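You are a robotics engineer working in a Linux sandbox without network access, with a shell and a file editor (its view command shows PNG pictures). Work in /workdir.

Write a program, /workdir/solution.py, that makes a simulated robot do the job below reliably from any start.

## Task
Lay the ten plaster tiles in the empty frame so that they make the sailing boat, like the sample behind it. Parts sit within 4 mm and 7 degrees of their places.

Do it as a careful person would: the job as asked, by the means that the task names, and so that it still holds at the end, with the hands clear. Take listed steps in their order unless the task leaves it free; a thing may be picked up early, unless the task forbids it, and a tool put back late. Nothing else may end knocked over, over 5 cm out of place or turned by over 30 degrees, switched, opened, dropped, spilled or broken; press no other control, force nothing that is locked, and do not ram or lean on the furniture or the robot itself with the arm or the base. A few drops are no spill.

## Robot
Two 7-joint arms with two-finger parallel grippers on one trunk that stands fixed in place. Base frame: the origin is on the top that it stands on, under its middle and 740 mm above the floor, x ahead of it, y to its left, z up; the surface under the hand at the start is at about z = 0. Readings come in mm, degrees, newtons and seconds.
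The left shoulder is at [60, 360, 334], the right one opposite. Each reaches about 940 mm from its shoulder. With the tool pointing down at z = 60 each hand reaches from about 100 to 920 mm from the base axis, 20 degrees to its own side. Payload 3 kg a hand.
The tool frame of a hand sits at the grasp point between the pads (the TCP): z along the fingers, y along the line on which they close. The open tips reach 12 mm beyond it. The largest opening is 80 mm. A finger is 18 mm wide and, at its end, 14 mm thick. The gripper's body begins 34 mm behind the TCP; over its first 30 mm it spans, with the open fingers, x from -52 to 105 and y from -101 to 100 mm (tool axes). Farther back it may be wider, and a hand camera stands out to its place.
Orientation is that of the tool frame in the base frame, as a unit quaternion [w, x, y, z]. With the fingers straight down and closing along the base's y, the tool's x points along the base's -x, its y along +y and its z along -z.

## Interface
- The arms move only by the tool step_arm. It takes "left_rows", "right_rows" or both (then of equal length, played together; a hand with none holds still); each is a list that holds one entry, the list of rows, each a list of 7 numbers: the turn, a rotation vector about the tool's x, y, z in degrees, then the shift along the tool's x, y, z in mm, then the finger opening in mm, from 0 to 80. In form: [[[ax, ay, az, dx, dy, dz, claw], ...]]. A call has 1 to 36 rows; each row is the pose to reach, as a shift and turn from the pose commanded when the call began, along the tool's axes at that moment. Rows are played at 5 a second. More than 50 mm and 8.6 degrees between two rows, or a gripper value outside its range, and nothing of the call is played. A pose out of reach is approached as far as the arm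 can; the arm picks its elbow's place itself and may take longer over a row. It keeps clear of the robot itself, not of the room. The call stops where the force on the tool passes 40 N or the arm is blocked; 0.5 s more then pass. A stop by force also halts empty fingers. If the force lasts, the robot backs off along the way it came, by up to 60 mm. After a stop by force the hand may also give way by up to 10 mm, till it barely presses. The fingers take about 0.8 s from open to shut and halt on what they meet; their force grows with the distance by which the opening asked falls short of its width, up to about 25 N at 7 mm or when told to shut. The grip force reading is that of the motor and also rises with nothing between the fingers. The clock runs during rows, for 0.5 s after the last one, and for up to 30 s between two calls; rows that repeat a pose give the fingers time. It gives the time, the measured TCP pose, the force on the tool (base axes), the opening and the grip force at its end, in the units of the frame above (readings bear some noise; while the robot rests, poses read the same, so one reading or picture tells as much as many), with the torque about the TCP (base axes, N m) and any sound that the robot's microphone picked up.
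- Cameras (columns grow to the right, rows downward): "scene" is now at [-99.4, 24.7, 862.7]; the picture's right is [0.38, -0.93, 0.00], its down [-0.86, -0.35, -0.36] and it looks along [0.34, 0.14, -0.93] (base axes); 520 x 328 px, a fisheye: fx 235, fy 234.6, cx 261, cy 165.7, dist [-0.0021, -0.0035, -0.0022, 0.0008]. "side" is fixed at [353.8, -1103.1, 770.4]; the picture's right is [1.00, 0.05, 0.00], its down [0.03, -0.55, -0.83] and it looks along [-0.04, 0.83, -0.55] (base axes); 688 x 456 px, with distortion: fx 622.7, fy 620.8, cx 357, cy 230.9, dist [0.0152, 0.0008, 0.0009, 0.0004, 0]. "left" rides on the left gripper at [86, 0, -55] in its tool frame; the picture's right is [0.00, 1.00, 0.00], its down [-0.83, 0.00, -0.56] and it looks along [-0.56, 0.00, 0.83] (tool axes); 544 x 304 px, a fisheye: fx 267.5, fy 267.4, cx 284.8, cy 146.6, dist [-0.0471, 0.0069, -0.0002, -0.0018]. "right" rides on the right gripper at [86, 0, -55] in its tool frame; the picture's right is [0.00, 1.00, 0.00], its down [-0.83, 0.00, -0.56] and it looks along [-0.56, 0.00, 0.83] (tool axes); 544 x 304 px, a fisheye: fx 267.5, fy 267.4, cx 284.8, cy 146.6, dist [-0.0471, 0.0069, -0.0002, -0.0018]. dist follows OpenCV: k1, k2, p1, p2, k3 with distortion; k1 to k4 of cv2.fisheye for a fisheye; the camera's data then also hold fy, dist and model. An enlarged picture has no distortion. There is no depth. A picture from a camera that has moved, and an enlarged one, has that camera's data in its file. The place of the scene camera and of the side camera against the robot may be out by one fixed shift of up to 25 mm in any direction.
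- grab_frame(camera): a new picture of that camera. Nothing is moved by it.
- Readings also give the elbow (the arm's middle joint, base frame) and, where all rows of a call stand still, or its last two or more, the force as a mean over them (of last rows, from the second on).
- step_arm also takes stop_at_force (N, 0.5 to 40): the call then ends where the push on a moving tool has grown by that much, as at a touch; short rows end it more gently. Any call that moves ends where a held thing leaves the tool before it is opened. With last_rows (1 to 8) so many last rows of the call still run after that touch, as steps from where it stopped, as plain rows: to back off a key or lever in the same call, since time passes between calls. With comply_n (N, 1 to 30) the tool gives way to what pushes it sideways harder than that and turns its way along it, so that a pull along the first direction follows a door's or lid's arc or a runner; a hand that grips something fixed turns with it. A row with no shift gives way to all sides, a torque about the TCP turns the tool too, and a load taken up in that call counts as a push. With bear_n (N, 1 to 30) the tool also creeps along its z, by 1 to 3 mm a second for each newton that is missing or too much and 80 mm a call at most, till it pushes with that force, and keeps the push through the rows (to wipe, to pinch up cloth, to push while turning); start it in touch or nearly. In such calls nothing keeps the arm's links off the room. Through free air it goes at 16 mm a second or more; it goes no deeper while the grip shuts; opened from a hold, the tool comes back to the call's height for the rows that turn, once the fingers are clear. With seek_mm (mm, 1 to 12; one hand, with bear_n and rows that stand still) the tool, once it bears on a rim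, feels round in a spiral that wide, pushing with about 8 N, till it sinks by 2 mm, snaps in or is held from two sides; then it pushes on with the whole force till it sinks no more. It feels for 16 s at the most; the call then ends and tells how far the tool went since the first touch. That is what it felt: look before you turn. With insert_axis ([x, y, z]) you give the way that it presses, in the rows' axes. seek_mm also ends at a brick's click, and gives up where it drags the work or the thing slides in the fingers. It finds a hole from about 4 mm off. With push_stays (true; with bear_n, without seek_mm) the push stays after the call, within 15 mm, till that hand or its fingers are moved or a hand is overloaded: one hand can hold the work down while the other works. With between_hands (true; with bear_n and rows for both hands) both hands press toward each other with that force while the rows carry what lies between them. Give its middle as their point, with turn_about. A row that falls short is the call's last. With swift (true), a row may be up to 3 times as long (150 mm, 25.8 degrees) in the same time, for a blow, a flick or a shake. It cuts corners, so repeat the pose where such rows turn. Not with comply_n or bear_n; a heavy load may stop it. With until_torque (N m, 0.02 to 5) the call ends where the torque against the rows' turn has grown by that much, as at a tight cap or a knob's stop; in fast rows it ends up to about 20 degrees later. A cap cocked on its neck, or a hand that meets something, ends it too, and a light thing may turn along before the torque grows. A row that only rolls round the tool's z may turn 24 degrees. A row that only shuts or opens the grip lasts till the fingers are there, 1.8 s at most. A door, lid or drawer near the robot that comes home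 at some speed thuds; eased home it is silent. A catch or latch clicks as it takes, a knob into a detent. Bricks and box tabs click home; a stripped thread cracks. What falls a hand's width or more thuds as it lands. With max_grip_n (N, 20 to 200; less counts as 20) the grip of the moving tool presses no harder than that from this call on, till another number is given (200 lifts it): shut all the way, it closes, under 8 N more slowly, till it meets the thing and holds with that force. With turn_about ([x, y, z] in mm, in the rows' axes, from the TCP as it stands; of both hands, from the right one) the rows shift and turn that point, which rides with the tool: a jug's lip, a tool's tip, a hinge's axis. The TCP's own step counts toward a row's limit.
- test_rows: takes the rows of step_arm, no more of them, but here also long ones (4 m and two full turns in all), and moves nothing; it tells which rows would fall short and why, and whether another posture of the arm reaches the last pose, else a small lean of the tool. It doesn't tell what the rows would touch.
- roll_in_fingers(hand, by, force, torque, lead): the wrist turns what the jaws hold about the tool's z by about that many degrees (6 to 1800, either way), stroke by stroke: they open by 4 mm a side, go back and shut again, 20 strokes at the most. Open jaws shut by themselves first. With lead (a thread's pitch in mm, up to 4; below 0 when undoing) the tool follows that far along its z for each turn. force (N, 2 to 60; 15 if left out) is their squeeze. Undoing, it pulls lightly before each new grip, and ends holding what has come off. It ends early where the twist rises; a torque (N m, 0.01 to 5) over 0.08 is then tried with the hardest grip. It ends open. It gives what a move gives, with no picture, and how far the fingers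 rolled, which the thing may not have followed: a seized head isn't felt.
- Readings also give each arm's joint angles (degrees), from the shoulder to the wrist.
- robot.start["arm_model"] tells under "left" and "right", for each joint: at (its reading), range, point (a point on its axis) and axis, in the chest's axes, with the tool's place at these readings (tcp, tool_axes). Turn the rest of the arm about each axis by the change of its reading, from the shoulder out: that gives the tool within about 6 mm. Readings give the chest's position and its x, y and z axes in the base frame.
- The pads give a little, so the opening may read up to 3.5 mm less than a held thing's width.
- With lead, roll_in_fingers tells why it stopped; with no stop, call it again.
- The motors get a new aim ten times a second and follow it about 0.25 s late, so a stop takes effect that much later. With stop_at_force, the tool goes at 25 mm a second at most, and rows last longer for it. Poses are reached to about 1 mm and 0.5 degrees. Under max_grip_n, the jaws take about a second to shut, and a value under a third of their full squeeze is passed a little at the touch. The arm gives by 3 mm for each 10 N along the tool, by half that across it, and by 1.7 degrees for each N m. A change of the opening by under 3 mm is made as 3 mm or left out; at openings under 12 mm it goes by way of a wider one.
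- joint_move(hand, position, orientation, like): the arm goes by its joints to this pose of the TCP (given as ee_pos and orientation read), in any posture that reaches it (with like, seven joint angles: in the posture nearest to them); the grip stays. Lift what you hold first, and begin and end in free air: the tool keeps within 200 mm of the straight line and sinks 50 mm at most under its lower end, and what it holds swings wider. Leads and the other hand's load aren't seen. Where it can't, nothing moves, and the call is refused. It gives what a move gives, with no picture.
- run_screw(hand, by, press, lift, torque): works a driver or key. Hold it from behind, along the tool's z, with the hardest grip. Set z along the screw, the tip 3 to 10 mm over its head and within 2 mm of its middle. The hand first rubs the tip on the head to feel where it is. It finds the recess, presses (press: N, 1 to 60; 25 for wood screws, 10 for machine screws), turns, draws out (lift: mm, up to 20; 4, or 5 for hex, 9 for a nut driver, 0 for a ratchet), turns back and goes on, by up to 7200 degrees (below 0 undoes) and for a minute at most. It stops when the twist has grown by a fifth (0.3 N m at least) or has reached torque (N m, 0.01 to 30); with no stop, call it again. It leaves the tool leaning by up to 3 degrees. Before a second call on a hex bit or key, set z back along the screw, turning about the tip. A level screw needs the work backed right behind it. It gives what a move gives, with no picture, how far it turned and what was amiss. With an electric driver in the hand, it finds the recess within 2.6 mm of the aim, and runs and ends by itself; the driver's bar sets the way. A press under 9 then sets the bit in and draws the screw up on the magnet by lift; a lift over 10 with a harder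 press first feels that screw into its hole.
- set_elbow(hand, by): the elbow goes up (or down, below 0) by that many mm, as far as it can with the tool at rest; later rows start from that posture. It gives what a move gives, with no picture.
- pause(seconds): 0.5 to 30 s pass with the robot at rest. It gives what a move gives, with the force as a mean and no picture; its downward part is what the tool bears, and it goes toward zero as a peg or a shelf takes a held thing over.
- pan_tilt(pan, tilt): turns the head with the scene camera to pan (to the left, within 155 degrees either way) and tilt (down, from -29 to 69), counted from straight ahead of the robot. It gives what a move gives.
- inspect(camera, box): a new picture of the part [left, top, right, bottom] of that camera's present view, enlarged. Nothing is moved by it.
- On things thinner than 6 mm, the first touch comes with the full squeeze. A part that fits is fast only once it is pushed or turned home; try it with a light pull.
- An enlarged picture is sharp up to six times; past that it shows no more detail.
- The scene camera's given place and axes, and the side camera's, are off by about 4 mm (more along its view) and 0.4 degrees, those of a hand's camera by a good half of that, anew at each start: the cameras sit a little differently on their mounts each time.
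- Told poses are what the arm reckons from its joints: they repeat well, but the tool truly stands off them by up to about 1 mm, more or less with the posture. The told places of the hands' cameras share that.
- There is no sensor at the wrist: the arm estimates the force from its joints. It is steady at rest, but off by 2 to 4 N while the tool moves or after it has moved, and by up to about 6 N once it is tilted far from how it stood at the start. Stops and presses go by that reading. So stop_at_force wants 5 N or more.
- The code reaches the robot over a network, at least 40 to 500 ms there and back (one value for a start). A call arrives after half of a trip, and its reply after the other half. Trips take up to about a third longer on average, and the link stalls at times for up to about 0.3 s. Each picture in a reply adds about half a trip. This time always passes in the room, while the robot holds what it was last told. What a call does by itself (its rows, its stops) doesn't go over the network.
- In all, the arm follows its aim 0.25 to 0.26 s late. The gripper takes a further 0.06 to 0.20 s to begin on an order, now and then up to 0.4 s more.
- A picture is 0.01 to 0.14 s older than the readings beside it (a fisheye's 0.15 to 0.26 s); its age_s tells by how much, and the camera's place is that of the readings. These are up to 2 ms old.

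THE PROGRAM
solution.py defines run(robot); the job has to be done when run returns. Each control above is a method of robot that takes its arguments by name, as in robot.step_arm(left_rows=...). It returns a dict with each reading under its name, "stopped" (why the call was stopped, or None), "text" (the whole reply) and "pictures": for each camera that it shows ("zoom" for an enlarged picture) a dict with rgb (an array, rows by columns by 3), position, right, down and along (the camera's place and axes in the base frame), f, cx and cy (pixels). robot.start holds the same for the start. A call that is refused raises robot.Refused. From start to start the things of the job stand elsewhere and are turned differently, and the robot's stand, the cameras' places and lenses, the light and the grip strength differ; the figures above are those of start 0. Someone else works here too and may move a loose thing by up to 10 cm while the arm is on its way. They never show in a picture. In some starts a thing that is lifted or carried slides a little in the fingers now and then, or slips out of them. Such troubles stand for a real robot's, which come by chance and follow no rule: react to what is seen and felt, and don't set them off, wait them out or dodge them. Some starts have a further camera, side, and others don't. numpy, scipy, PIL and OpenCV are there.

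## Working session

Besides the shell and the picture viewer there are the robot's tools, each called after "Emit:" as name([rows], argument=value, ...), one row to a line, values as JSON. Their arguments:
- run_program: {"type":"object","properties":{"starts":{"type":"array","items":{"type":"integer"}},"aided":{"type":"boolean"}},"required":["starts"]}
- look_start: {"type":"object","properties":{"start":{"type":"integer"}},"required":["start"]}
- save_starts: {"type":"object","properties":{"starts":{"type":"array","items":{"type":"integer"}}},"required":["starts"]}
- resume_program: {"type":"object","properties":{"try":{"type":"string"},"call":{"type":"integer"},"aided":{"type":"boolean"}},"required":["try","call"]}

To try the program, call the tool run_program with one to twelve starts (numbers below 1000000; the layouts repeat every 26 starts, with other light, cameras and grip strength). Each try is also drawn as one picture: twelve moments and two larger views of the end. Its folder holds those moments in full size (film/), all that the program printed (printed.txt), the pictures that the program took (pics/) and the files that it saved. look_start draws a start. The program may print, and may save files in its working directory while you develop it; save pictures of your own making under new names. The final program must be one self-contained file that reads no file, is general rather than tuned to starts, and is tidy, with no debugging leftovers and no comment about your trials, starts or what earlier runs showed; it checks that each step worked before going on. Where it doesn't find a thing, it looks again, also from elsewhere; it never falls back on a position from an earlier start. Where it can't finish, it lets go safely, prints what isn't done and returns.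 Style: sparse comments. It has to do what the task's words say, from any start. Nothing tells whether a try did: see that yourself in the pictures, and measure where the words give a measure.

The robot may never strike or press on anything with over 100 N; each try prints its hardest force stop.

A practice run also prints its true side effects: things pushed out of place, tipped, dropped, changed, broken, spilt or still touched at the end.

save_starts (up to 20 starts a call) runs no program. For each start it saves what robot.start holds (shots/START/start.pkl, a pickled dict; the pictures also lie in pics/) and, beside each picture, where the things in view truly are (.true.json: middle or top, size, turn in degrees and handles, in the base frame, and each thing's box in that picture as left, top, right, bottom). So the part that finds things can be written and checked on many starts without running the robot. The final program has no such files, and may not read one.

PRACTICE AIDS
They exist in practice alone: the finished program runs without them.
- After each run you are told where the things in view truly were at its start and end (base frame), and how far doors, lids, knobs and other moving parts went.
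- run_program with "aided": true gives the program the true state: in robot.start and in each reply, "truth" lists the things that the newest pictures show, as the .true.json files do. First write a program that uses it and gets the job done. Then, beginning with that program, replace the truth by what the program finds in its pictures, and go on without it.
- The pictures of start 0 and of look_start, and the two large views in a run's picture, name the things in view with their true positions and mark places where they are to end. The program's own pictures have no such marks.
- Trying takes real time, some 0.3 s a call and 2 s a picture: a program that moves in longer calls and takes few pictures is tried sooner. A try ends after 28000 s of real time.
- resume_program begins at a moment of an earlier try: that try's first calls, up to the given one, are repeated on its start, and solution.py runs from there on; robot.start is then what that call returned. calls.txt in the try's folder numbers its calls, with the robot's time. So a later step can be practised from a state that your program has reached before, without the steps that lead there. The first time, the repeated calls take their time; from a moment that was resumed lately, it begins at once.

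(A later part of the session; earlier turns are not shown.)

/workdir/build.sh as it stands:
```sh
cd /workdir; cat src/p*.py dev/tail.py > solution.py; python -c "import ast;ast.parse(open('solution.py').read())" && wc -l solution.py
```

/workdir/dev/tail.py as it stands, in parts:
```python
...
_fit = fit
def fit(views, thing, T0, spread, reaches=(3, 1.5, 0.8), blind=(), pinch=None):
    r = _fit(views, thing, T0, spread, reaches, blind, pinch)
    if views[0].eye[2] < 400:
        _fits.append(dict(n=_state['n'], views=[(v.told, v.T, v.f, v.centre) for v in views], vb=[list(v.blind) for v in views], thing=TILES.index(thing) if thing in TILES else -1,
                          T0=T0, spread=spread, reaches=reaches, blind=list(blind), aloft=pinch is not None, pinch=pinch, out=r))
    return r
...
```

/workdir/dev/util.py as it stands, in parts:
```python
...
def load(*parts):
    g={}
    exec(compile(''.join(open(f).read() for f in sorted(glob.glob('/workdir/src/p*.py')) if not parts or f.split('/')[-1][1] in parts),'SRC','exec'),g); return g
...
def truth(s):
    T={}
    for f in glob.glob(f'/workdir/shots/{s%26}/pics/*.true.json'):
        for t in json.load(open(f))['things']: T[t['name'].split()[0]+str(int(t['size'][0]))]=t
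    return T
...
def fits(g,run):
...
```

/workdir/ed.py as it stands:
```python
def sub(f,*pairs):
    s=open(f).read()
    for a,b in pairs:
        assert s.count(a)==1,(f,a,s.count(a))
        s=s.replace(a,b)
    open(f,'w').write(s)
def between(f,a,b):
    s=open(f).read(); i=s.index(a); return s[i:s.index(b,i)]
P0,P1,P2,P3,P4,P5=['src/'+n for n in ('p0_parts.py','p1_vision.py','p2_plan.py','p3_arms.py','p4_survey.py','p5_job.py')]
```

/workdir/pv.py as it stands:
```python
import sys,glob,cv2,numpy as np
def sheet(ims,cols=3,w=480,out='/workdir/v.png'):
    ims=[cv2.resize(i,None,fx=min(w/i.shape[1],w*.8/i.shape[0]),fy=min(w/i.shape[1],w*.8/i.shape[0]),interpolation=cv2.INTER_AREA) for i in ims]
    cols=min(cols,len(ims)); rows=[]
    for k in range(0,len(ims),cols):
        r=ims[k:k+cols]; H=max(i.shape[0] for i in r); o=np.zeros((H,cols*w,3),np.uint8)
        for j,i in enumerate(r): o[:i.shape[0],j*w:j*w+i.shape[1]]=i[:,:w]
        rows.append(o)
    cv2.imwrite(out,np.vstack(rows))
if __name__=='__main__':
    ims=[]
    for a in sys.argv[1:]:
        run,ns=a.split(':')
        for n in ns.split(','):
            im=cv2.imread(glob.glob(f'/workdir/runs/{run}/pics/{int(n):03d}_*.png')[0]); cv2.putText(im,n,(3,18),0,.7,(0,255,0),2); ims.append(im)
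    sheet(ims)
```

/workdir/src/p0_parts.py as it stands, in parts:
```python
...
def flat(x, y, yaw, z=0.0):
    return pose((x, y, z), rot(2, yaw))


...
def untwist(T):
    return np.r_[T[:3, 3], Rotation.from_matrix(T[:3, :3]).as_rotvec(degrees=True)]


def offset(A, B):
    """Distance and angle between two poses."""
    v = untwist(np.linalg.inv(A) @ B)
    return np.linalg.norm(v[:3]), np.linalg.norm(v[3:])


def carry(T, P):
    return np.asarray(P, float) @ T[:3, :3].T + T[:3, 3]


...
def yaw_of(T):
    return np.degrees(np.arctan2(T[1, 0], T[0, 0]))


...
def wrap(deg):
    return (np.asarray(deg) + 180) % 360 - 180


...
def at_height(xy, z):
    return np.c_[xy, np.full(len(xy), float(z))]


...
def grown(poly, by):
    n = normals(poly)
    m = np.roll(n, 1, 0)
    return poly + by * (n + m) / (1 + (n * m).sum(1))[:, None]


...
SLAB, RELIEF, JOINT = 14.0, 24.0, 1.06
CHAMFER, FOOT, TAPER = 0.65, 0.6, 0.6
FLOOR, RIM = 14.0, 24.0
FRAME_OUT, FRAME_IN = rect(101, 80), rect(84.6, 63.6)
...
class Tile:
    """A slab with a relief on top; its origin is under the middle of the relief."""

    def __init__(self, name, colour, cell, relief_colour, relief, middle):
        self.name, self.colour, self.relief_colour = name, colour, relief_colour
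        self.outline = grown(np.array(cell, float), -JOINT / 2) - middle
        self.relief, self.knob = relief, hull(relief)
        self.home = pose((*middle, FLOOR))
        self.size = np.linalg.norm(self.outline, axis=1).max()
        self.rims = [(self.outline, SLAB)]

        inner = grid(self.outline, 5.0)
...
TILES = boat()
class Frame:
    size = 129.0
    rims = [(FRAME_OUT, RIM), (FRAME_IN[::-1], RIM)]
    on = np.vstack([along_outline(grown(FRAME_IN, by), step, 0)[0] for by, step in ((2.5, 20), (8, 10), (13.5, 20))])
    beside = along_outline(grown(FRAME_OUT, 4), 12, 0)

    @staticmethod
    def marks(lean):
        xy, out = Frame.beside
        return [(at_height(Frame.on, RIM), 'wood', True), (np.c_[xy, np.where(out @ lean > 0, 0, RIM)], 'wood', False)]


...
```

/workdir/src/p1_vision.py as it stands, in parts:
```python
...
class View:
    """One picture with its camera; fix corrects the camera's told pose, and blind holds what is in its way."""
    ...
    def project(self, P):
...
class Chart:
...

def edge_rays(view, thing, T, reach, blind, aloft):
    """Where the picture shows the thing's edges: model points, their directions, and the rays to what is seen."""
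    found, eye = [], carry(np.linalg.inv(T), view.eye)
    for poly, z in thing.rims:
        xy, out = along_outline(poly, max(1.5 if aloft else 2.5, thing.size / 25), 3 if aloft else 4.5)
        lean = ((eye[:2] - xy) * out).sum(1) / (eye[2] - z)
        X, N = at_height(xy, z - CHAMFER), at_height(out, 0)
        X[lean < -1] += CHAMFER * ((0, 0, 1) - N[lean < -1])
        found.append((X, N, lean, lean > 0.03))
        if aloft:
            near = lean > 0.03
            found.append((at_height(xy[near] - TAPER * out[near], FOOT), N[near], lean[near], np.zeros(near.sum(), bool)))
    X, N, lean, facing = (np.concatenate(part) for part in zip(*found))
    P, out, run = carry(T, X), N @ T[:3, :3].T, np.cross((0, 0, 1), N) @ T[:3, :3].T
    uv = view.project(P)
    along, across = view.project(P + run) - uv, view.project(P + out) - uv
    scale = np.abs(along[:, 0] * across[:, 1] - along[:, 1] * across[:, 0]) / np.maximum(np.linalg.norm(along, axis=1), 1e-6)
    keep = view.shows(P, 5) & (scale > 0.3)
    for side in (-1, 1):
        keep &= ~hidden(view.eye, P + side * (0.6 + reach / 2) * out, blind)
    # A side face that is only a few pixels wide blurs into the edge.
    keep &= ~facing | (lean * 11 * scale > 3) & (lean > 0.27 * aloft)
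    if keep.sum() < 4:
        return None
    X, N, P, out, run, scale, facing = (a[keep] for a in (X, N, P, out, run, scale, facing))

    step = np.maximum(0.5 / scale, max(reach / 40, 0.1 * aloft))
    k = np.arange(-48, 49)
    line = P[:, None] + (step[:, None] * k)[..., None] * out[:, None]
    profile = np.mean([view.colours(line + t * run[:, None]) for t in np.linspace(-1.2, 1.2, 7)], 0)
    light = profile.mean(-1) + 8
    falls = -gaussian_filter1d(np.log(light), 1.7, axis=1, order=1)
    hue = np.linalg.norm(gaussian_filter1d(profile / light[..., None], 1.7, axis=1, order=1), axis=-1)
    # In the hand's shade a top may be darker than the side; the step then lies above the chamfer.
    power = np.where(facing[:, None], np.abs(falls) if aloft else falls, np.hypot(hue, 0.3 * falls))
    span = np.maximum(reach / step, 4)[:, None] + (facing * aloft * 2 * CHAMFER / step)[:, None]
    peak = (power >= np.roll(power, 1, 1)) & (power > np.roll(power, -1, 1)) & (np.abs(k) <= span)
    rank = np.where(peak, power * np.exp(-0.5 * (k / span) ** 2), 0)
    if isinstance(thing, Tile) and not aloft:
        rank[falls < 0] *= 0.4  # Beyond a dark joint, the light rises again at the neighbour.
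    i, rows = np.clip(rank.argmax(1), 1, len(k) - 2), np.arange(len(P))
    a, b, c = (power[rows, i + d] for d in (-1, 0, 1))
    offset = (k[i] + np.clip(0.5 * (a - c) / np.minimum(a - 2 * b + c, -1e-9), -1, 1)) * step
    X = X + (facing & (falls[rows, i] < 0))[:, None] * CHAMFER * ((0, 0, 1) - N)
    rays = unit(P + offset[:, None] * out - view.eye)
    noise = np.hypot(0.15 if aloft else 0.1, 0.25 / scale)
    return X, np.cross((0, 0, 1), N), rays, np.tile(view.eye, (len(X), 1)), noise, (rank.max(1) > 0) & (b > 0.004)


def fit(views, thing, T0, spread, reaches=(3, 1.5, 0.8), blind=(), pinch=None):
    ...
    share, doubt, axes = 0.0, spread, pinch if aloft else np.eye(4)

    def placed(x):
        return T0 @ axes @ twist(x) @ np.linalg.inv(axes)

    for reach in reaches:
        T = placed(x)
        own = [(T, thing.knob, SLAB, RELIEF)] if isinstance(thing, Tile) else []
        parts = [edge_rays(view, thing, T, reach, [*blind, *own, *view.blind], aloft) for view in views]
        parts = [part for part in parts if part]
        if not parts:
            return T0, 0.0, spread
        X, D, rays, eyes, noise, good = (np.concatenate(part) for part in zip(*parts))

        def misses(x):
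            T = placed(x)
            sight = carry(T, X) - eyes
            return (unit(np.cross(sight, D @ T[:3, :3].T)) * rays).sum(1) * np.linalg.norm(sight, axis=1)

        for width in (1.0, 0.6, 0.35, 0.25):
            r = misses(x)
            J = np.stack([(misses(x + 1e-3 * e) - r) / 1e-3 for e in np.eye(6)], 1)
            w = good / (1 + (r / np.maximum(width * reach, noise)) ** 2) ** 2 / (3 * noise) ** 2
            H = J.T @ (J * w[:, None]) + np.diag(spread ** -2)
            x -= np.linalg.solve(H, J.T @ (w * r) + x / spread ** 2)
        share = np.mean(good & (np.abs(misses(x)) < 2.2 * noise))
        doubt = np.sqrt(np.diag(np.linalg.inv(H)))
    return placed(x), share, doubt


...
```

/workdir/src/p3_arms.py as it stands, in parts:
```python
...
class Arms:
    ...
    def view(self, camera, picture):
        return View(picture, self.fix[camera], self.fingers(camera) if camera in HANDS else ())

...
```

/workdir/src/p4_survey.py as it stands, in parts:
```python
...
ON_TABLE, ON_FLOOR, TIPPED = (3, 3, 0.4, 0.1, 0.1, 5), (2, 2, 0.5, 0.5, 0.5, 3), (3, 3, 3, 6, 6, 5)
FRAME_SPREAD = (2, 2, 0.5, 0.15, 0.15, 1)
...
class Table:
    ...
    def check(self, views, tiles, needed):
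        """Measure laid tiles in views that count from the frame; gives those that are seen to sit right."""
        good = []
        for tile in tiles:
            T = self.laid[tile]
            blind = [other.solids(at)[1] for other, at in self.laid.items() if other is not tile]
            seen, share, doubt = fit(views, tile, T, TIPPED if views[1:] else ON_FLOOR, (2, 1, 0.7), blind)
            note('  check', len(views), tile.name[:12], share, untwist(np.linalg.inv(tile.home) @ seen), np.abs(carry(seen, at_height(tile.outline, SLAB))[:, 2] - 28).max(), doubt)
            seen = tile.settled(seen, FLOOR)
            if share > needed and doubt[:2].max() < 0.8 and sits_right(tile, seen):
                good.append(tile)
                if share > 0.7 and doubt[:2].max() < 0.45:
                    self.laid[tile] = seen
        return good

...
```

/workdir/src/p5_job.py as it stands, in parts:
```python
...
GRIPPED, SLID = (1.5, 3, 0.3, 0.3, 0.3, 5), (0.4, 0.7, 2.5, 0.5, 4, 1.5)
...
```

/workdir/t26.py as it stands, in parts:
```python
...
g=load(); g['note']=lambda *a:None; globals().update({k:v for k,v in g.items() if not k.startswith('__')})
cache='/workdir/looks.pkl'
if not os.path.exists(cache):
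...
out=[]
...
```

```bash
cd /workdir; python - <<'E'
from ed import *
sub(P1,
("def edge_rays(view, thing, T, reach, blind, aloft):","def edge_rays(view, thing, T, reach, blind, aloft, feet=True):"),
("""        if aloft:
            near = lean > 0.03
            found.append((at_height(xy[near] - TAPER * out[near], FOOT), N[near], lean[near], np.zeros(near.sum(), bool)))
""","""        if feet and len(found) == 1:
            near = lean > 0.03
            found.append((at_height(xy[near] - thing.taper * out[near], FOOT), N[near], lean[near], np.zeros(near.sum(), bool)))
"""),
("(rank.max(1) > 0) & (b > 0.004)","(rank.max(1) > 0) & (b > 0.004), facing"),
("def fit(views, thing, T0, spread, reaches=(3, 1.5, 0.8), blind=(), pinch=None):","def fit(views, thing, T0, spread, reaches=(3, 1.5, 0.8), blind=(), pinch=None, feet=True):"),
("[*blind, *own, *view.blind], aloft) for","[*blind, *own, *view.blind], aloft, feet) for"),
("X, D, rays, eyes, noise, good = (","X, D, rays, eyes, noise, good, facing = ("),
("share = np.mean(good & (np.abs(misses(x)) < 2.2 * noise))","share = np.average(good & (np.abs(misses(x)) < 2.2 * noise), weights=np.where(facing & feet & (not aloft), FW, 1))"),
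)
sub(P0,("CHAMFER, FOOT, TAPER = 0.65, 0.6, 0.6","CHAMFER, FOOT = 0.65, 0.6\nFW = float(__import__('os').environ.get('FW', 0.3))"),
('''its origin is under the middle of the relief."""
''','''its origin is under the middle of the relief."""
    taper = 0.6
'''),
("    size = 129.0\n","    size, taper = 129.0, 0.0\n"))
sub(P4,("(2, 1, 0.7), blind)","(2, 1, 0.7), blind, feet=False)"))
sub('dev/tail.py',("pinch=None):\n    r = _fit(views, thing, T0, spread, reaches, blind, pinch)","pinch=None, feet=True):\n    r = _fit(views, thing, T0, spread, reaches, blind, pinch, feet)"),("pinch=pinch, out=r","pinch=pinch, feet=feet, out=r"))
E
FW=1 python t26.py 6 & FW=0.3 python t26.py 6 > o2; wait; cat o2
```

```text
024_start58 59 0 [0 0 0] [0.81 0.74 0.94 6.82] [0. 0. 0. 0.]
024_start56 39 0 [0.41 0.51 0.58] [  0.39   0.41   0.61 178.12] [ 0.46 -0.93 -0.12  0.75]
024_start63 89 1 [0.4  0.63 0.5 ] [  0.35   0.48   0.51 177.51] [-0.65  1.24 -0.05 -0.73]
024_start57 101 1 [0.36 0.66 0.44] [  0.3    0.51   0.42 178.23] [0.83 1.96 0.01 0.12]
022_start31 109 1 [0.43 0.69 0.52] [  0.37   0.51   0.52 178.16] [ 0.73  1.66  0.   -0.19]
024_start57 1035 4 [0.39 0.38 0.63] [  0.32   0.3    0.59 179.62] [ 0.14 -0.37 -0.15 -0.23]
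163 right q pct [0.22 0.32 0.45 0.6 ] share [0.4  0.5  0.69 0.84] wrong [0.2  0.37 0.5 ] err rms [1.12 0.96 0.17 0.01 0.01 0.97] mean z -0.03107362854333421
024_start58 59 0 [0 0 0] [0.8  0.74 0.93 6.82] [0. 0. 0. 0.]
024_start59 87 1 [0.3  0.67 0.37] [  0.34   0.51   0.47 178.2 ] [-1.5  -0.63 -0.18 -1.07]
024_start63 89 1 [0.31 0.63 0.39] [  0.32   0.48   0.47 177.51] [-0.65  1.24 -0.05 -0.73]
024_start56 39 0 [0.42 0.52 0.58] [  0.41   0.41   0.64 178.12] [ 0.48 -0.92 -0.13  0.77]
024_start62 66 1 [0.29 0.59 0.38] [  0.28   0.37   0.46 177.81] [ 0.74  0.67 -0.01  0.86]
022_start31 109 1 [0.45 0.69 0.54] [  0.39   0.51   0.55 178.16] [ 0.73  1.66  0.   -0.19]
163 right q pct [0.23 0.3  0.45 0.6 ] share [0.37 0.48 0.71 0.86] wrong [0.2  0.37 0.53] err rms [1.13 0.96 0.17 0.01 0.01 0.95] mean z -0.03064439267562781
```

```bash
cd /workdir; cat > t27.py <<'E'
from dev.util import *
from pv import sheet
g=load(); g['note']=lambda *a:None; globals().update({k:v for k,v in g.items() if not k.startswith('__')})
ims=[]
for run,n,i,vd,blind,Tt,G in pickle.load(open('looks.pkl','rb')):
    if f'{run}:{n}' not in sys.argv: continue
    v=View.__new__(View); v.__dict__=dict(vd); v.rgb=np.float32(v.rgb); th=TILES[i]
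    T0=max([m for m in G if offset(Tt,m[1])[1]<15],key=lambda m:m[0])[1]
    T,share,_=fit([v],th,T0,ON_TABLE,(3,1.5,0.8),blind); print(run,n,share,untwist(np.linalg.inv(Tt)@T0),untwist(np.linalg.inv(Tt)@T))
    k=170/np.percentile(v.rgb,75); Z=4
    b=cv2.resize(np.uint8(np.clip(v.rgb*k,0,255))[:,:,::-1],None,fx=Z,fy=Z,interpolation=cv2.INTER_CUBIC)
    X,D,rays,eyes,noise,good=edge_rays(v,th,T,.8,blind+[(T,th.knob,14,24)]+v.blind,False)[:6]; uv=v.project(carry(T,X))
    for p,q,ok in zip(uv,v.project(eyes+rays*100),good):
        cv2.circle(b,tuple(int(round(x)) for x in (p+.5)*Z-.5),2,(0,255,0),-1)
        cv2.circle(b,tuple(int(round(x)) for x in (q+.5)*Z-.5),2,(0,0,255) if ok else (255,255,0),-1)
    c=(uv.min(0)+uv.max(0))*Z/2; h=(np.ptp(uv,axis=0).max()+20)*Z/2
    ims.append(b[max(0,int(c[1]-h*.85)):int(c[1]+h*.85),max(0,int(c[0]-h)):int(c[0]+h)])
sheet(ims,2,700)
E
python t27.py 024_start59:87 024_start63:89 024_start56:39 022_start31:109
```

```text
022_start31 109 0.5366357069143447 [-0.97  0.69  0.    0.    0.   -0.  ] [ 0.73  1.66  0.    0.    0.   -0.19]
024_start56 39 0.5786259541984733 [-0.73 -2.73  0.    0.    0.    0.  ] [ 0.48 -0.92 -0.13  0.    0.    0.77]
024_start59 87 0.37095088819226757 [-2.14  0.64  0.    0.    0.   -0.  ] [-1.5  -0.63 -0.18 -0.    0.   -1.07]
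024_start63 89 0.3866666666666667 [ 0.4   0.06  0.    0.    0.   -1.  ] [-0.65  1.24 -0.05  0.01 -0.   -0.73]
```

View /workdir/v.png

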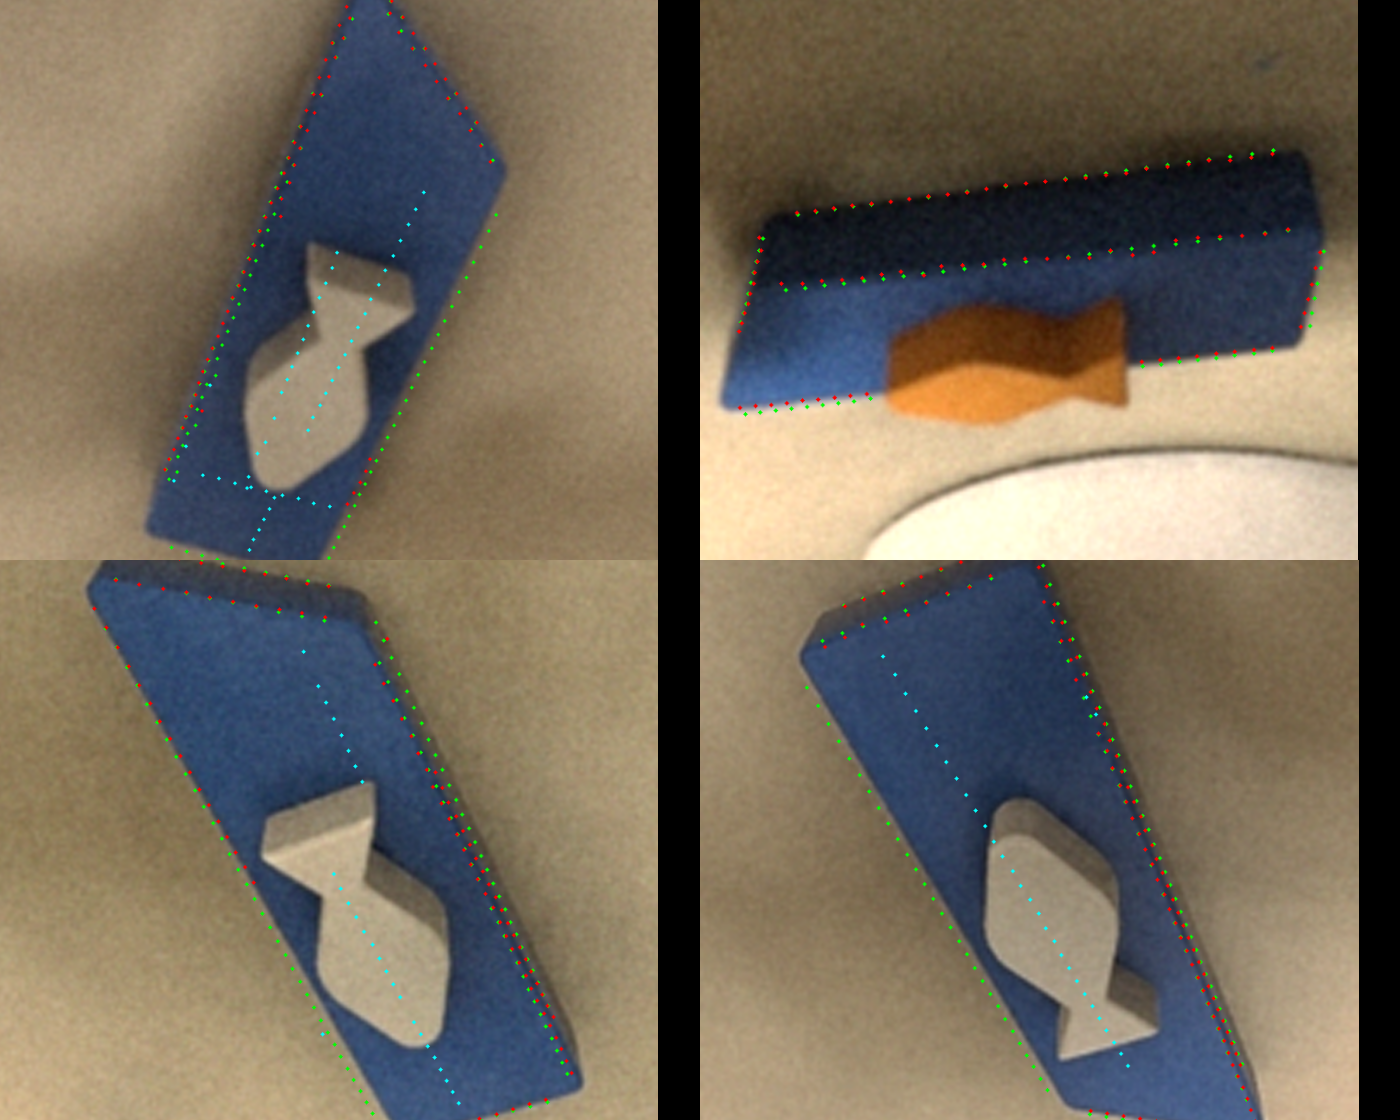

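```bash
cd /workdir; cat > t28.py <<'E'
# replay of recorded fits by kind
from dev.util import *
import os, random
g=load(); g['note']=lambda *a:None; globals().update({k:v for k,v in g.items() if not k.startswith('__')})
cache='/workdir/replay.pkl'
if not os.path.exists(cache):
    L=[]; random.seed(1)
    for d in sorted(glob.glob('runs/02[34]_*')):
        run=d[5:]; s=int(run.split('start')[1]); by={}
        for r in fits(g,run):
            sp=tuple(r['spread'])
            kind={FRAME_SPREAD:'frame',SLID:'held',GRIPPED:'gripped',ON_FLOOR:'check1'}.get(sp) or ('checkN' if sp==TIPPED and tuple(r['reaches'])==(2,1,0.7) else None)
            if kind=='frame': 
                if (kind,r['n'],-1) in by: continue
                if offset(flat(*truth(s)['plaque202']['centre'][:2],0),r['T0'])[0]>6: continue
            if kind:
                k=(kind,r['n'],r['thing'])
                if k not in by or r['out'][1]>by[k]['out'][1]: by[k]=r
        for kind in ('frame','held','gripped','check1','checkN'):
            rs=[r for k,r in by.items() if k[0]==kind]; random.shuffle(rs)
            rs=rs[:6]+sorted(rs[6:],key=lambda r:r['out'][1])[:2*(kind in('frame','held'))]
            for r in rs:
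                V=r['get']()
                for v in V: v.rgb=np.uint8(v.rgb)
                L.append((kind,run,r['n'],r['thing'],[v.__dict__ for v in V],r['T0'],r['spread'],r['reaches'],r['blind'],r['pinch'],r['out']))
    pickle.dump(L,open(cache,'wb'))
res={}
for kind,run,n,i,VD,T0,spread,reaches,blind,pinch,out in pickle.load(open(cache,'rb')):
    if sys.argv[2:] and kind not in sys.argv[2:]: continue
    V=[]
    for vd in VD: v=View.__new__(View); v.__dict__=dict(vd); v.rgb=np.float32(v.rgb); V.append(v)
    th=Frame if i<0 else TILES[i]
    T,share,doubt=fit(V,th,T0,spread,reaches,blind,pinch,feet=not kind.startswith('check'))
    e=untwist(np.linalg.inv(out[0])@T)
    if kind=='frame':
        F=truth(int(run.split('start')[1]))['plaque202']; e=np.r_[T[:2,3]-F['centre'][:2],T[2,3],untwist(T)[3:5]*0,wrap(2*(yaw_of(T)-F['yaw']))/2]
    if kind.startswith('check'): e=untwist(np.linalg.inv(th.home)@T)
    res.setdefault(kind,[]).append((share,out[1],run,n,i,e,doubt))
for kind,R in res.items():
    S=np.array([r[:2] for r in R]); E=np.array([r[5] for r in R])
    print(kind,len(R),'share',np.percentile(S[:,0],[0,5,25,50]),'was',np.percentile(S[:,1],[0,5,25,50]),'rms',np.sqrt((E**2).mean(0)),'mean',E.mean(0)[:3])
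    for r in sorted(R,key=lambda r:r[0])[:int(sys.argv[1])]: print('   ',r[2],r[3],r[4],np.array(r[:2]),r[5])
E
time FW=1 python t28.py 2; ls -la replay.pkl
```

```text
frame 88 share [0.48 0.71 0.84 0.91] was [0.62 0.71 0.84 0.93] rms [0.92 0.65 0.2  0.   0.   0.39] mean [ 0.08 -0.23  0.06]
    024_start64 339 -1 [0.48 0.63] [ 0.25 -1.95  0.12  0.   -0.   -0.19]
    024_start64 295 -1 [0.5  0.62] [ 0.26 -1.67 -0.22  0.   -0.   -0.1 ]
held 84 share [0.29 0.59 0.86 0.91] was [0.29 0.59 0.86 0.91] rms [0. 0. 0. 0. 0. 0.] mean [-0. -0. -0.]
    024_start57 867 5 [0.29 0.29] [-0. -0.  0.  0. -0.  0.]
    024_start57 120 1 [0.39 0.39] [ 0. -0.  0. -0. -0. -0.]
gripped 62 share [0.41 0.69 0.92 0.97] was [0.41 0.69 0.92 0.97] rms [0. 0. 0. 0. 0. 0.] mean [-0.  0. -0.]
    024_start57 140 1 [0.41 0.41] [ 0.  0. -0. -0. -0.  0.]
    024_start63 95 1 [0.47 0.47] [-0.  0. -0. -0.  0.  0.]
check1 63 share [0.4  0.66 0.82 0.94] was [0.4  0.66 0.82 0.94] rms [0.97 1.   0.12 0.06 0.1  0.58] mean [-0.1  -0.14  0.01]
    023_start34 88 1 [0.4 0.4] [-0.18  0.07  0.04 -0.01  0.02 -0.47]
    024_start56 308 7 [0.56 0.56] [ 0.51  0.74  0.16  0.12 -0.01 -0.7 ]
checkN 61 share [0.71 0.74 0.87 0.94] was [0.71 0.74 0.87 0.94] rms [1.02 0.78 0.8  1.83 0.98 0.41] mean [-0.05  0.06  0.53]
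    024_start64 482 4 [0.71 0.71] [ 0.8  -0.39  2.28  0.46 -0.55 -0.62]
    023_start39 411 4 [0.71 0.71] [-0.29 -1.1   1.93  2.18 -0.68  0.24]
-rw-r--r-- 1 agent agent 418320544 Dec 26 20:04 replay.pkl
real	0m15.578s
user	0m13.976s
sys	0m1.173s
```

```bash
cd /workdir; python - <<'E'
from ed import *
sub(P1,
("""    i, rows = np.clip(rank.argmax(1), 1, len(k) - 2), np.arange(len(P))
    a, b, c = (power[rows, i + d] for d in (-1, 0, 1))
""","""    i, rows = np.clip(rank.argmax(1), 5, len(k) - 6), np.arange(len(P))
    good = (rank.max(1) > 0) & (power[rows, i] > 0.004)
    # Ratios peak on an edge's dark side; the edge itself is where the colour changes fastest.
    change = gaussian_filter1d(profile ** GM, 1.7, axis=1, order=1)
    slope = (change * change[rows, i, None]).sum(-1)
    i = np.where(np.abs(k - k[i, None]) <= NB, slope, -np.inf).argmax(1)
    a, b, c = (slope[rows, i + d] for d in (-1, 0, 1))
"""),
("(rank.max(1) > 0) & (b > 0.004), facing","good, facing"))
sub(P0,("FW = float","GM, NB = (float(__import__('os').environ.get(k, v)) for k, v in (('GM', 1), ('NB', 2)))\nFW = float"))
E
(FW=1 python t28.py 0; FW=1 python t26.py 4) > o1 & (FW=1 NB=3 GM=1.5 python t28.py 0; FW=1 NB=3 GM=1.5 python t26.py 4) > o2; wait; cat o1 o2
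```

```text
frame 88 share [0.43 0.73 0.83 0.91] was [0.62 0.71 0.84 0.93] rms [0.93 0.64 0.29 0.   0.   0.4 ] mean [ 0.13 -0.2   0.21]
held 84 share [0.24 0.57 0.85 0.92] was [0.29 0.59 0.86 0.91] rms [0.14 0.1  0.2  0.18 0.27 0.19] mean [-0.01  0.    0.02]
gripped 62 share [0.44 0.71 0.9  0.97] was [0.41 0.69 0.92 0.97] rms [0.23 0.15 0.03 0.03 0.02 0.15] mean [ 0.02 -0.01  0.02]
check1 63 share [0.44 0.55 0.78 0.89] was [0.4  0.66 0.82 0.94] rms [1.03 1.   0.16 0.08 0.09 0.67] mean [-0.15 -0.13 -0.05]
checkN 61 share [0.6  0.67 0.79 0.86] was [0.71 0.74 0.87 0.94] rms [1.17 0.77 0.62 2.45 1.36 0.54] mean [-0.04  0.14  0.2 ]
024_start58 59 0 [0 0 0] [0.86 0.74 1.   6.61] [0. 0. 0. 0.]
024_start57 101 1 [0.27 0.66 0.33] [  0.28   0.51   0.39 178.45] [ 0.5   0.89 -0.04 -0.82]
024_start57 104 1 [0.32 0.69 0.39] [  0.29   0.51   0.4  178.42] [ 0.57  0.98 -0.07 -0.93]
024_start62 66 1 [0.3  0.59 0.38] [  0.23   0.37   0.38 177.66] [ 0.53  0.37 -0.19  0.58]
163 right q pct [0.21 0.33 0.47 0.62] share [0.36 0.52 0.75 0.87] wrong [0.2  0.36 0.47] err rms [1.12 0.93 0.15 0.01 0.01 0.85] mean z -0.029807483431871794
frame 88 share [0.39 0.73 0.81 0.89] was [0.62 0.71 0.84 0.93] rms [0.93 0.65 0.32 0.   0.   0.4 ] mean [ 0.13 -0.2   0.25]
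held 84 share [0.31 0.53 0.82 0.95] was [0.29 0.59 0.86 0.91] rms [0.24 0.13 0.25 0.23 0.55 0.24] mean [-0.04  0.    0.04]
gripped 62 share [0.42 0.72 0.9  0.98] was [0.41 0.69 0.92 0.97] rms [0.25 0.17 0.04 0.03 0.02 0.17] mean [ 0.02 -0.01  0.02]
check1 63 share [0.41 0.56 0.76 0.88] was [0.4  0.66 0.82 0.94] rms [1.05 1.02 0.17 0.08 0.1  0.69] mean [-0.18 -0.13 -0.06]
checkN 61 share [0.46 0.63 0.74 0.82] was [0.71 0.74 0.87 0.94] rms [1.22 0.85 0.69 3.32 1.64 0.62] mean [-0.05  0.17  0.18]
024_start58 59 0 [0 0 0] [0.86 0.74 1.   6.55] [0. 0. 0. 0.]
024_start57 101 1 [0.3  0.65 0.37] [  0.28   0.51   0.39 178.48] [ 0.47  0.96 -0.05 -0.8 ]
024_start57 104 1 [0.32 0.69 0.39] [  0.28   0.5    0.4  178.39] [ 0.49  1.05 -0.12 -0.81]
024_start62 66 1 [0.28 0.59 0.37] [  0.24   0.37   0.39 177.62] [ 0.69  0.36 -0.23  0.55]
163 right q pct [0.21 0.31 0.47 0.62] share [0.37 0.51 0.74 0.84] wrong [0.19 0.36 0.45] err rms [1.12 0.93 0.15 0.01 0.01 0.86] mean z -0.025667568337846825
```

```bash
cd /workdir; cat > t29.py <<'E'
from dev.util import *
g=load(); g['note']=lambda *a:None; globals().update({k:v for k,v in g.items() if not k.startswith('__')})
for i,k in enumerate(KEY):
    S={tuple(truth(s)[k]['size']) for s in range(26) if k in truth(s)}
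    print(i,k,S,np.ptp(grown(TILES[i].outline,-1.5),axis=0),np.ptp(TILES[i].outline,axis=0))
E
python t29.py; python t27.py 024_start57:101 024_start57:104 024_start62:66 024_start58:88
```

```text
0 sea85 {(85.0, 27.0, 24.0)} [82.17 23.95] [86.48 27.05]
1 sea95 {(95.0, 30.0, 24.0)} [92.26 26.87] [96.5  29.92]
2 wave45 {(45.0, 28.0, 24.0)} [42.04 24.52] [46.44 27.6 ]
3 wave44 {(44.0, 27.0, 24.0)} [41.65 24.29] [46.34 27.45]
4 hull108 {(108.0, 29.0, 24.0)} [105.76  26.14] [111.85  29.26]
5 sky56 {(56.0, 40.0, 24.0)} [53.72 36.88] [58.36 40.04]
6 sky88 {(88.0, 35.0, 24.0)} [85.46 32.03] [90.29 35.07]
7 sky73 {(73.0, 68.0, 24.0)} [69.99 64.83] [74.43 67.86]
8 sail60 {(60.0, 67.0, 24.0)} [57.34 64.79] [62.26 70.35]
9 sail47 {(47.0, 64.0, 24.0)} [44.07 62.07] [48.45 68.23]
024_start57 101 0.33946830265848676 [-1.88  0.68  0.    0.    0.   -0.  ] [ 0.5   0.89 -0.04  0.    0.   -0.82]
024_start57 104 0.39356178608515047 [-0.62  0.74  0.    0.    0.   -0.  ] [ 0.57  0.98 -0.07  0.    0.   -0.95]
024_start58 88 0.8557993730407525 [ 0.91 -0.42  0.    0.    0.   -3.33] [ 1.32  0.86  0.28  0.01 -0.   -0.23]
024_start62 66 0.24642126789366056 [-0.28  0.29  0.    0.    0.    2.  ] [ 0.53  0.37 -0.19  0.    0.02  0.58]
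```

View /workdir/v.png

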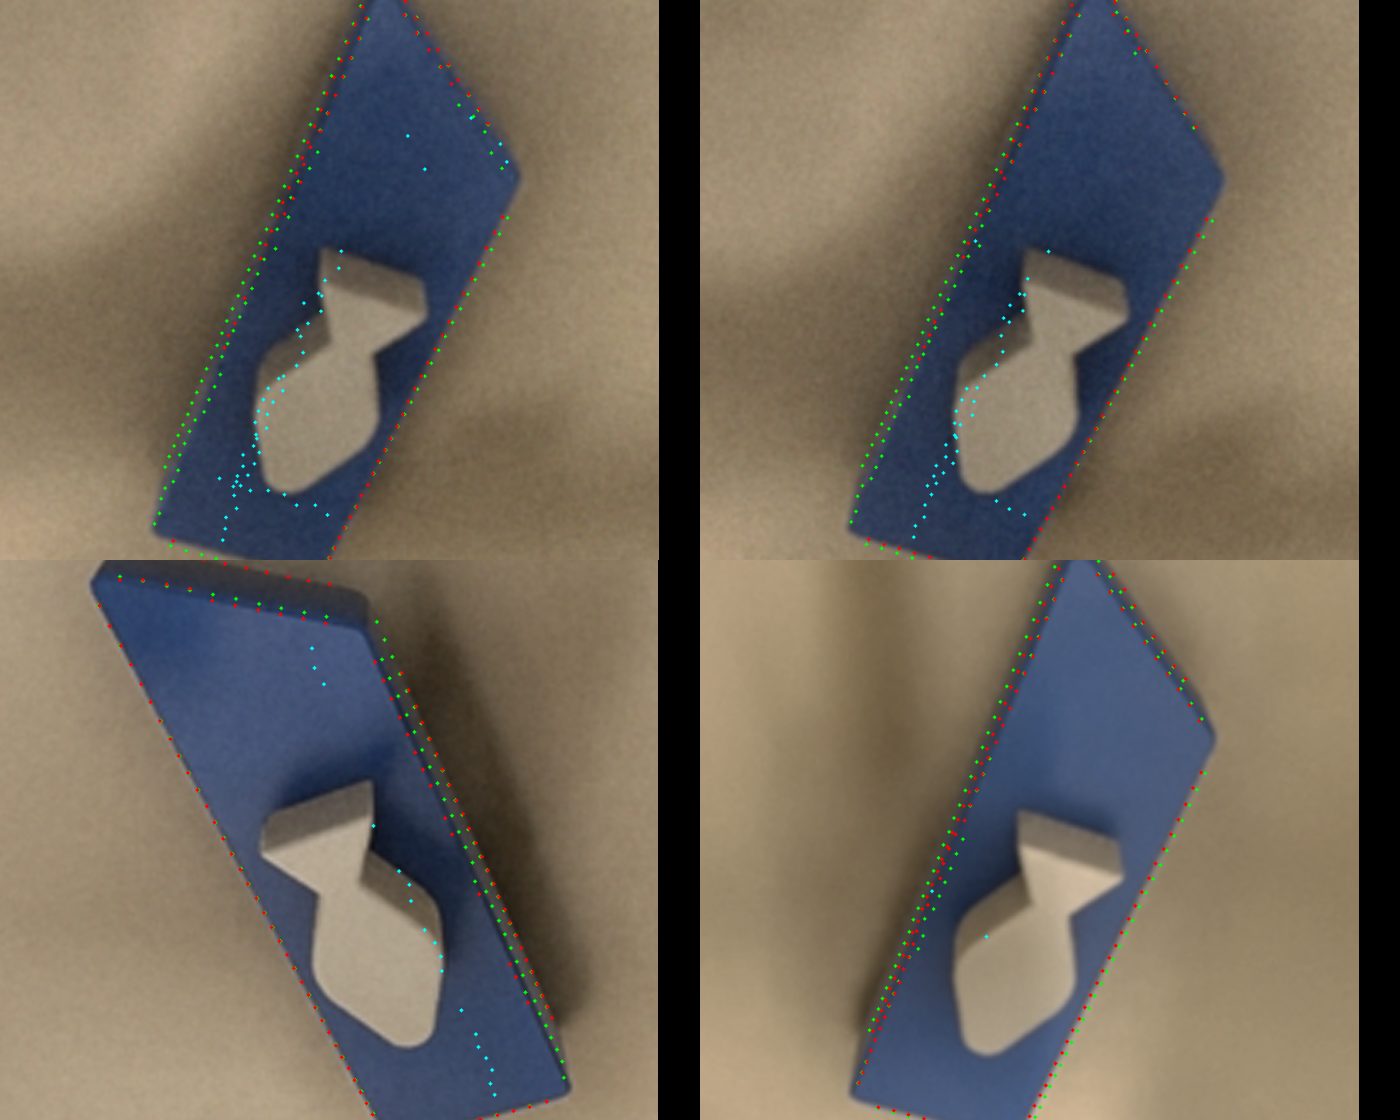

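```bash
cd /workdir; python - <<'E'
from ed import *
sub(P1,
(between(P1,"    i, rows = np.clip(rank.argmax(1), 5","    offset = (k[i]"),"""    i, rows = np.clip(rank.argmax(1), 1, len(k) - 2), np.arange(len(P))
    a, b, c = (power[rows, i + d] for d in (-1, 0, 1))
    good = (rank.max(1) > 0) & (b > 0.004)
"""),
("""    keep &= ~facing | (lean * 11 * scale > 3) & (lean > 0.27 * aloft)
""","""    keep &= ~facing | (lean * 11 * scale > 3) & (lean > 0.27 * aloft)
    if feet and (not aloft or GA) and (isinstance(thing, Tile) or GF):
        keep &= (lean <= 0.03) | (lean > GR)
"""))
sub(P0,(between(P0,"GM, NB =","FW = float"),"GR, GA, GF = (float(__import__('os').environ.get(k, v)) for k, v in (('GR', .27), ('GA', 0), ('GF', 0)))\n"))
E
(FW=1 python t28.py 0 frame; FW=1 python t26.py 6) > o1 & (FW=0.5 GA=1 GF=1 python t28.py 0 frame held gripped; FW=.5 GR=.35 python t26.py 6) > o2; wait; cat o1 o2
```

```text
frame 88 share [0.48 0.71 0.84 0.91] was [0.62 0.71 0.84 0.93] rms [0.92 0.65 0.2  0.   0.   0.39] mean [ 0.08 -0.23  0.06]
024_start58 59 0 [0 0 0] [0.81 0.74 0.94 6.82] [0. 0. 0. 0.]
024_start57 1035 4 [0.41 0.38 0.66] [  0.32   0.3    0.59 179.62] [-0.48 -0.67 -0.06 -0.53]
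022_start39 499 8 [0.24 0.11 0.72] [  0.14   0.09   0.46 133.42] [-0.79  0.46  0.03  0.33]
024_start64 447 4 [0.6  0.48 0.86] [0.47 0.29 0.88 0.49] [ 0.42 -0.52  0.14 -0.48]
023_start39 377 8 [0.2  0.14 0.53] [  0.07   0.1    0.23 138.28] [-4.93 -0.   -0.    0.02]
024_start64 135 1 [0.64 0.6  0.83] [  0.51   0.44   0.76 178.32] [-0.62  1.42 -0.02  0.37]
163 right q pct [0.22 0.35 0.53 0.68] share [0.59 0.66 0.81 0.89] wrong [0.2  0.42 0.52] err rms [1.12 0.93 0.15 0.01 0.01 0.81] mean z -0.029532152412984125
frame 88 share [0.5  0.71 0.84 0.94] was [0.62 0.71 0.84 0.93] rms [0.91 0.69 0.2  0.   0.   0.39] mean [ 0.09 -0.24  0.07]
held 84 share [0.29 0.58 0.83 0.91] was [0.29 0.59 0.86 0.91] rms [0.27 0.25 0.34 0.21 0.79 0.26] mean [0.01 0.01 0.07]
gripped 62 share [0.   0.69 0.94 0.98] was [0.41 0.69 0.92 0.97] rms [0.33 0.39 0.02 0.   0.01 0.51] mean [-0.05 -0.07 -0.  ]
024_start58 59 0 [0 0 0] [0.8  0.74 0.93 6.82] [0. 0. 0. 0.]
024_start59 87 1 [0.68 0.67 0.83] [  0.61   0.51   0.85 178.21] [-1.58  0.56 -0.12  0.28]
022_start39 499 8 [0.23 0.11 0.69] [  0.13   0.09   0.43 133.42] [-1.69  0.24  0.    0.22]
024_start57 128 1 [0.68 0.64 0.85] [  0.58   0.49   0.82 178.31] [-1.47  3.33 -0.01  0.37]
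022_start30 80 1 [0.37 0.39 0.6 ] [  0.27   0.3    0.48 178.75] [ 0.58 -1.52 -0.31  0.34]
024_start56 124 1 [0.35 0.38 0.57] [  0.22   0.24   0.44 177.66] [-0.38 -0.41 -0.15  0.27]
163 right q pct [0.25 0.35 0.55 0.71] share [0.58 0.62 0.84 0.95] wrong [0.22 0.48 0.59] err rms [1.09 0.94 0.13 0.01 0.   0.81] mean z -0.03066121595417589
```

```bash
cd /workdir; python - <<'E'
from ed import *
sub(P1,
("""    if feet and (not aloft or GA) and (isinstance(thing, Tile) or GF):
        keep &= (lean <= 0.03) | (lean > GR)
""","""    if feet and not aloft and isinstance(thing, Tile):
        keep &= (lean <= 0.03) | (lean > 0.27)
"""),
("share = np.average(good & (np.abs(misses(x)) < 2.2 * noise), weights=np.where(facing & feet & (not aloft), FW, 1))","share = np.mean(good & (np.abs(misses(x)) < 2.2 * noise))"),
("good, facing = (","good = ("),(" good, facing\n"," good\n"))
sub(P0,(between(P0,"GR, GA, GF =","FLOOR, RIM"),""))
E
python t28.py 8 frame; python t25.py 024_start64:295/-1/0,339/-1/0
```

```text
frame 88 share [0.48 0.71 0.84 0.91] was [0.62 0.71 0.84 0.93] rms [0.92 0.65 0.2  0.   0.   0.39] mean [ 0.08 -0.23  0.06]
    024_start64 339 -1 [0.48 0.63] [ 0.25 -1.95  0.12  0.   -0.   -0.19]
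    024_start64 295 -1 [0.5  0.62] [ 0.26 -1.67 -0.22  0.   -0.   -0.1 ]
    023_start39 290 -1 [0.67 0.63] [-2.19 -1.24  0.11 -0.   -0.    0.5 ]
    024_start56 135 -1 [0.68 0.75] [ 0.73  0.27  0.37  0.   -0.   -0.08]
    024_start58 244 -1 [0.71 0.71] [ 0.73  0.01  0.08 -0.   -0.   -0.96]
    023_start39 293 -1 [0.71 0.65] [-2.15 -1.21  0.27 -0.    0.    0.49]
    024_start63 295 -1 [0.72 0.72] [ 0.38 -0.05  0.23 -0.   -0.   -0.12]
    023_start29 208 -1 [0.75 0.75] [ 0.42  0.3   0.54 -0.   -0.   -0.08]
295 0.625 0.4954128440366973 [330.26  77.33  -0.22   0.    -0.08  -4.1 ]
339 0.5240641711229946 0.43555555555555553 [328.74  56.4    0.24   0.04  -0.06  -4.09]
```

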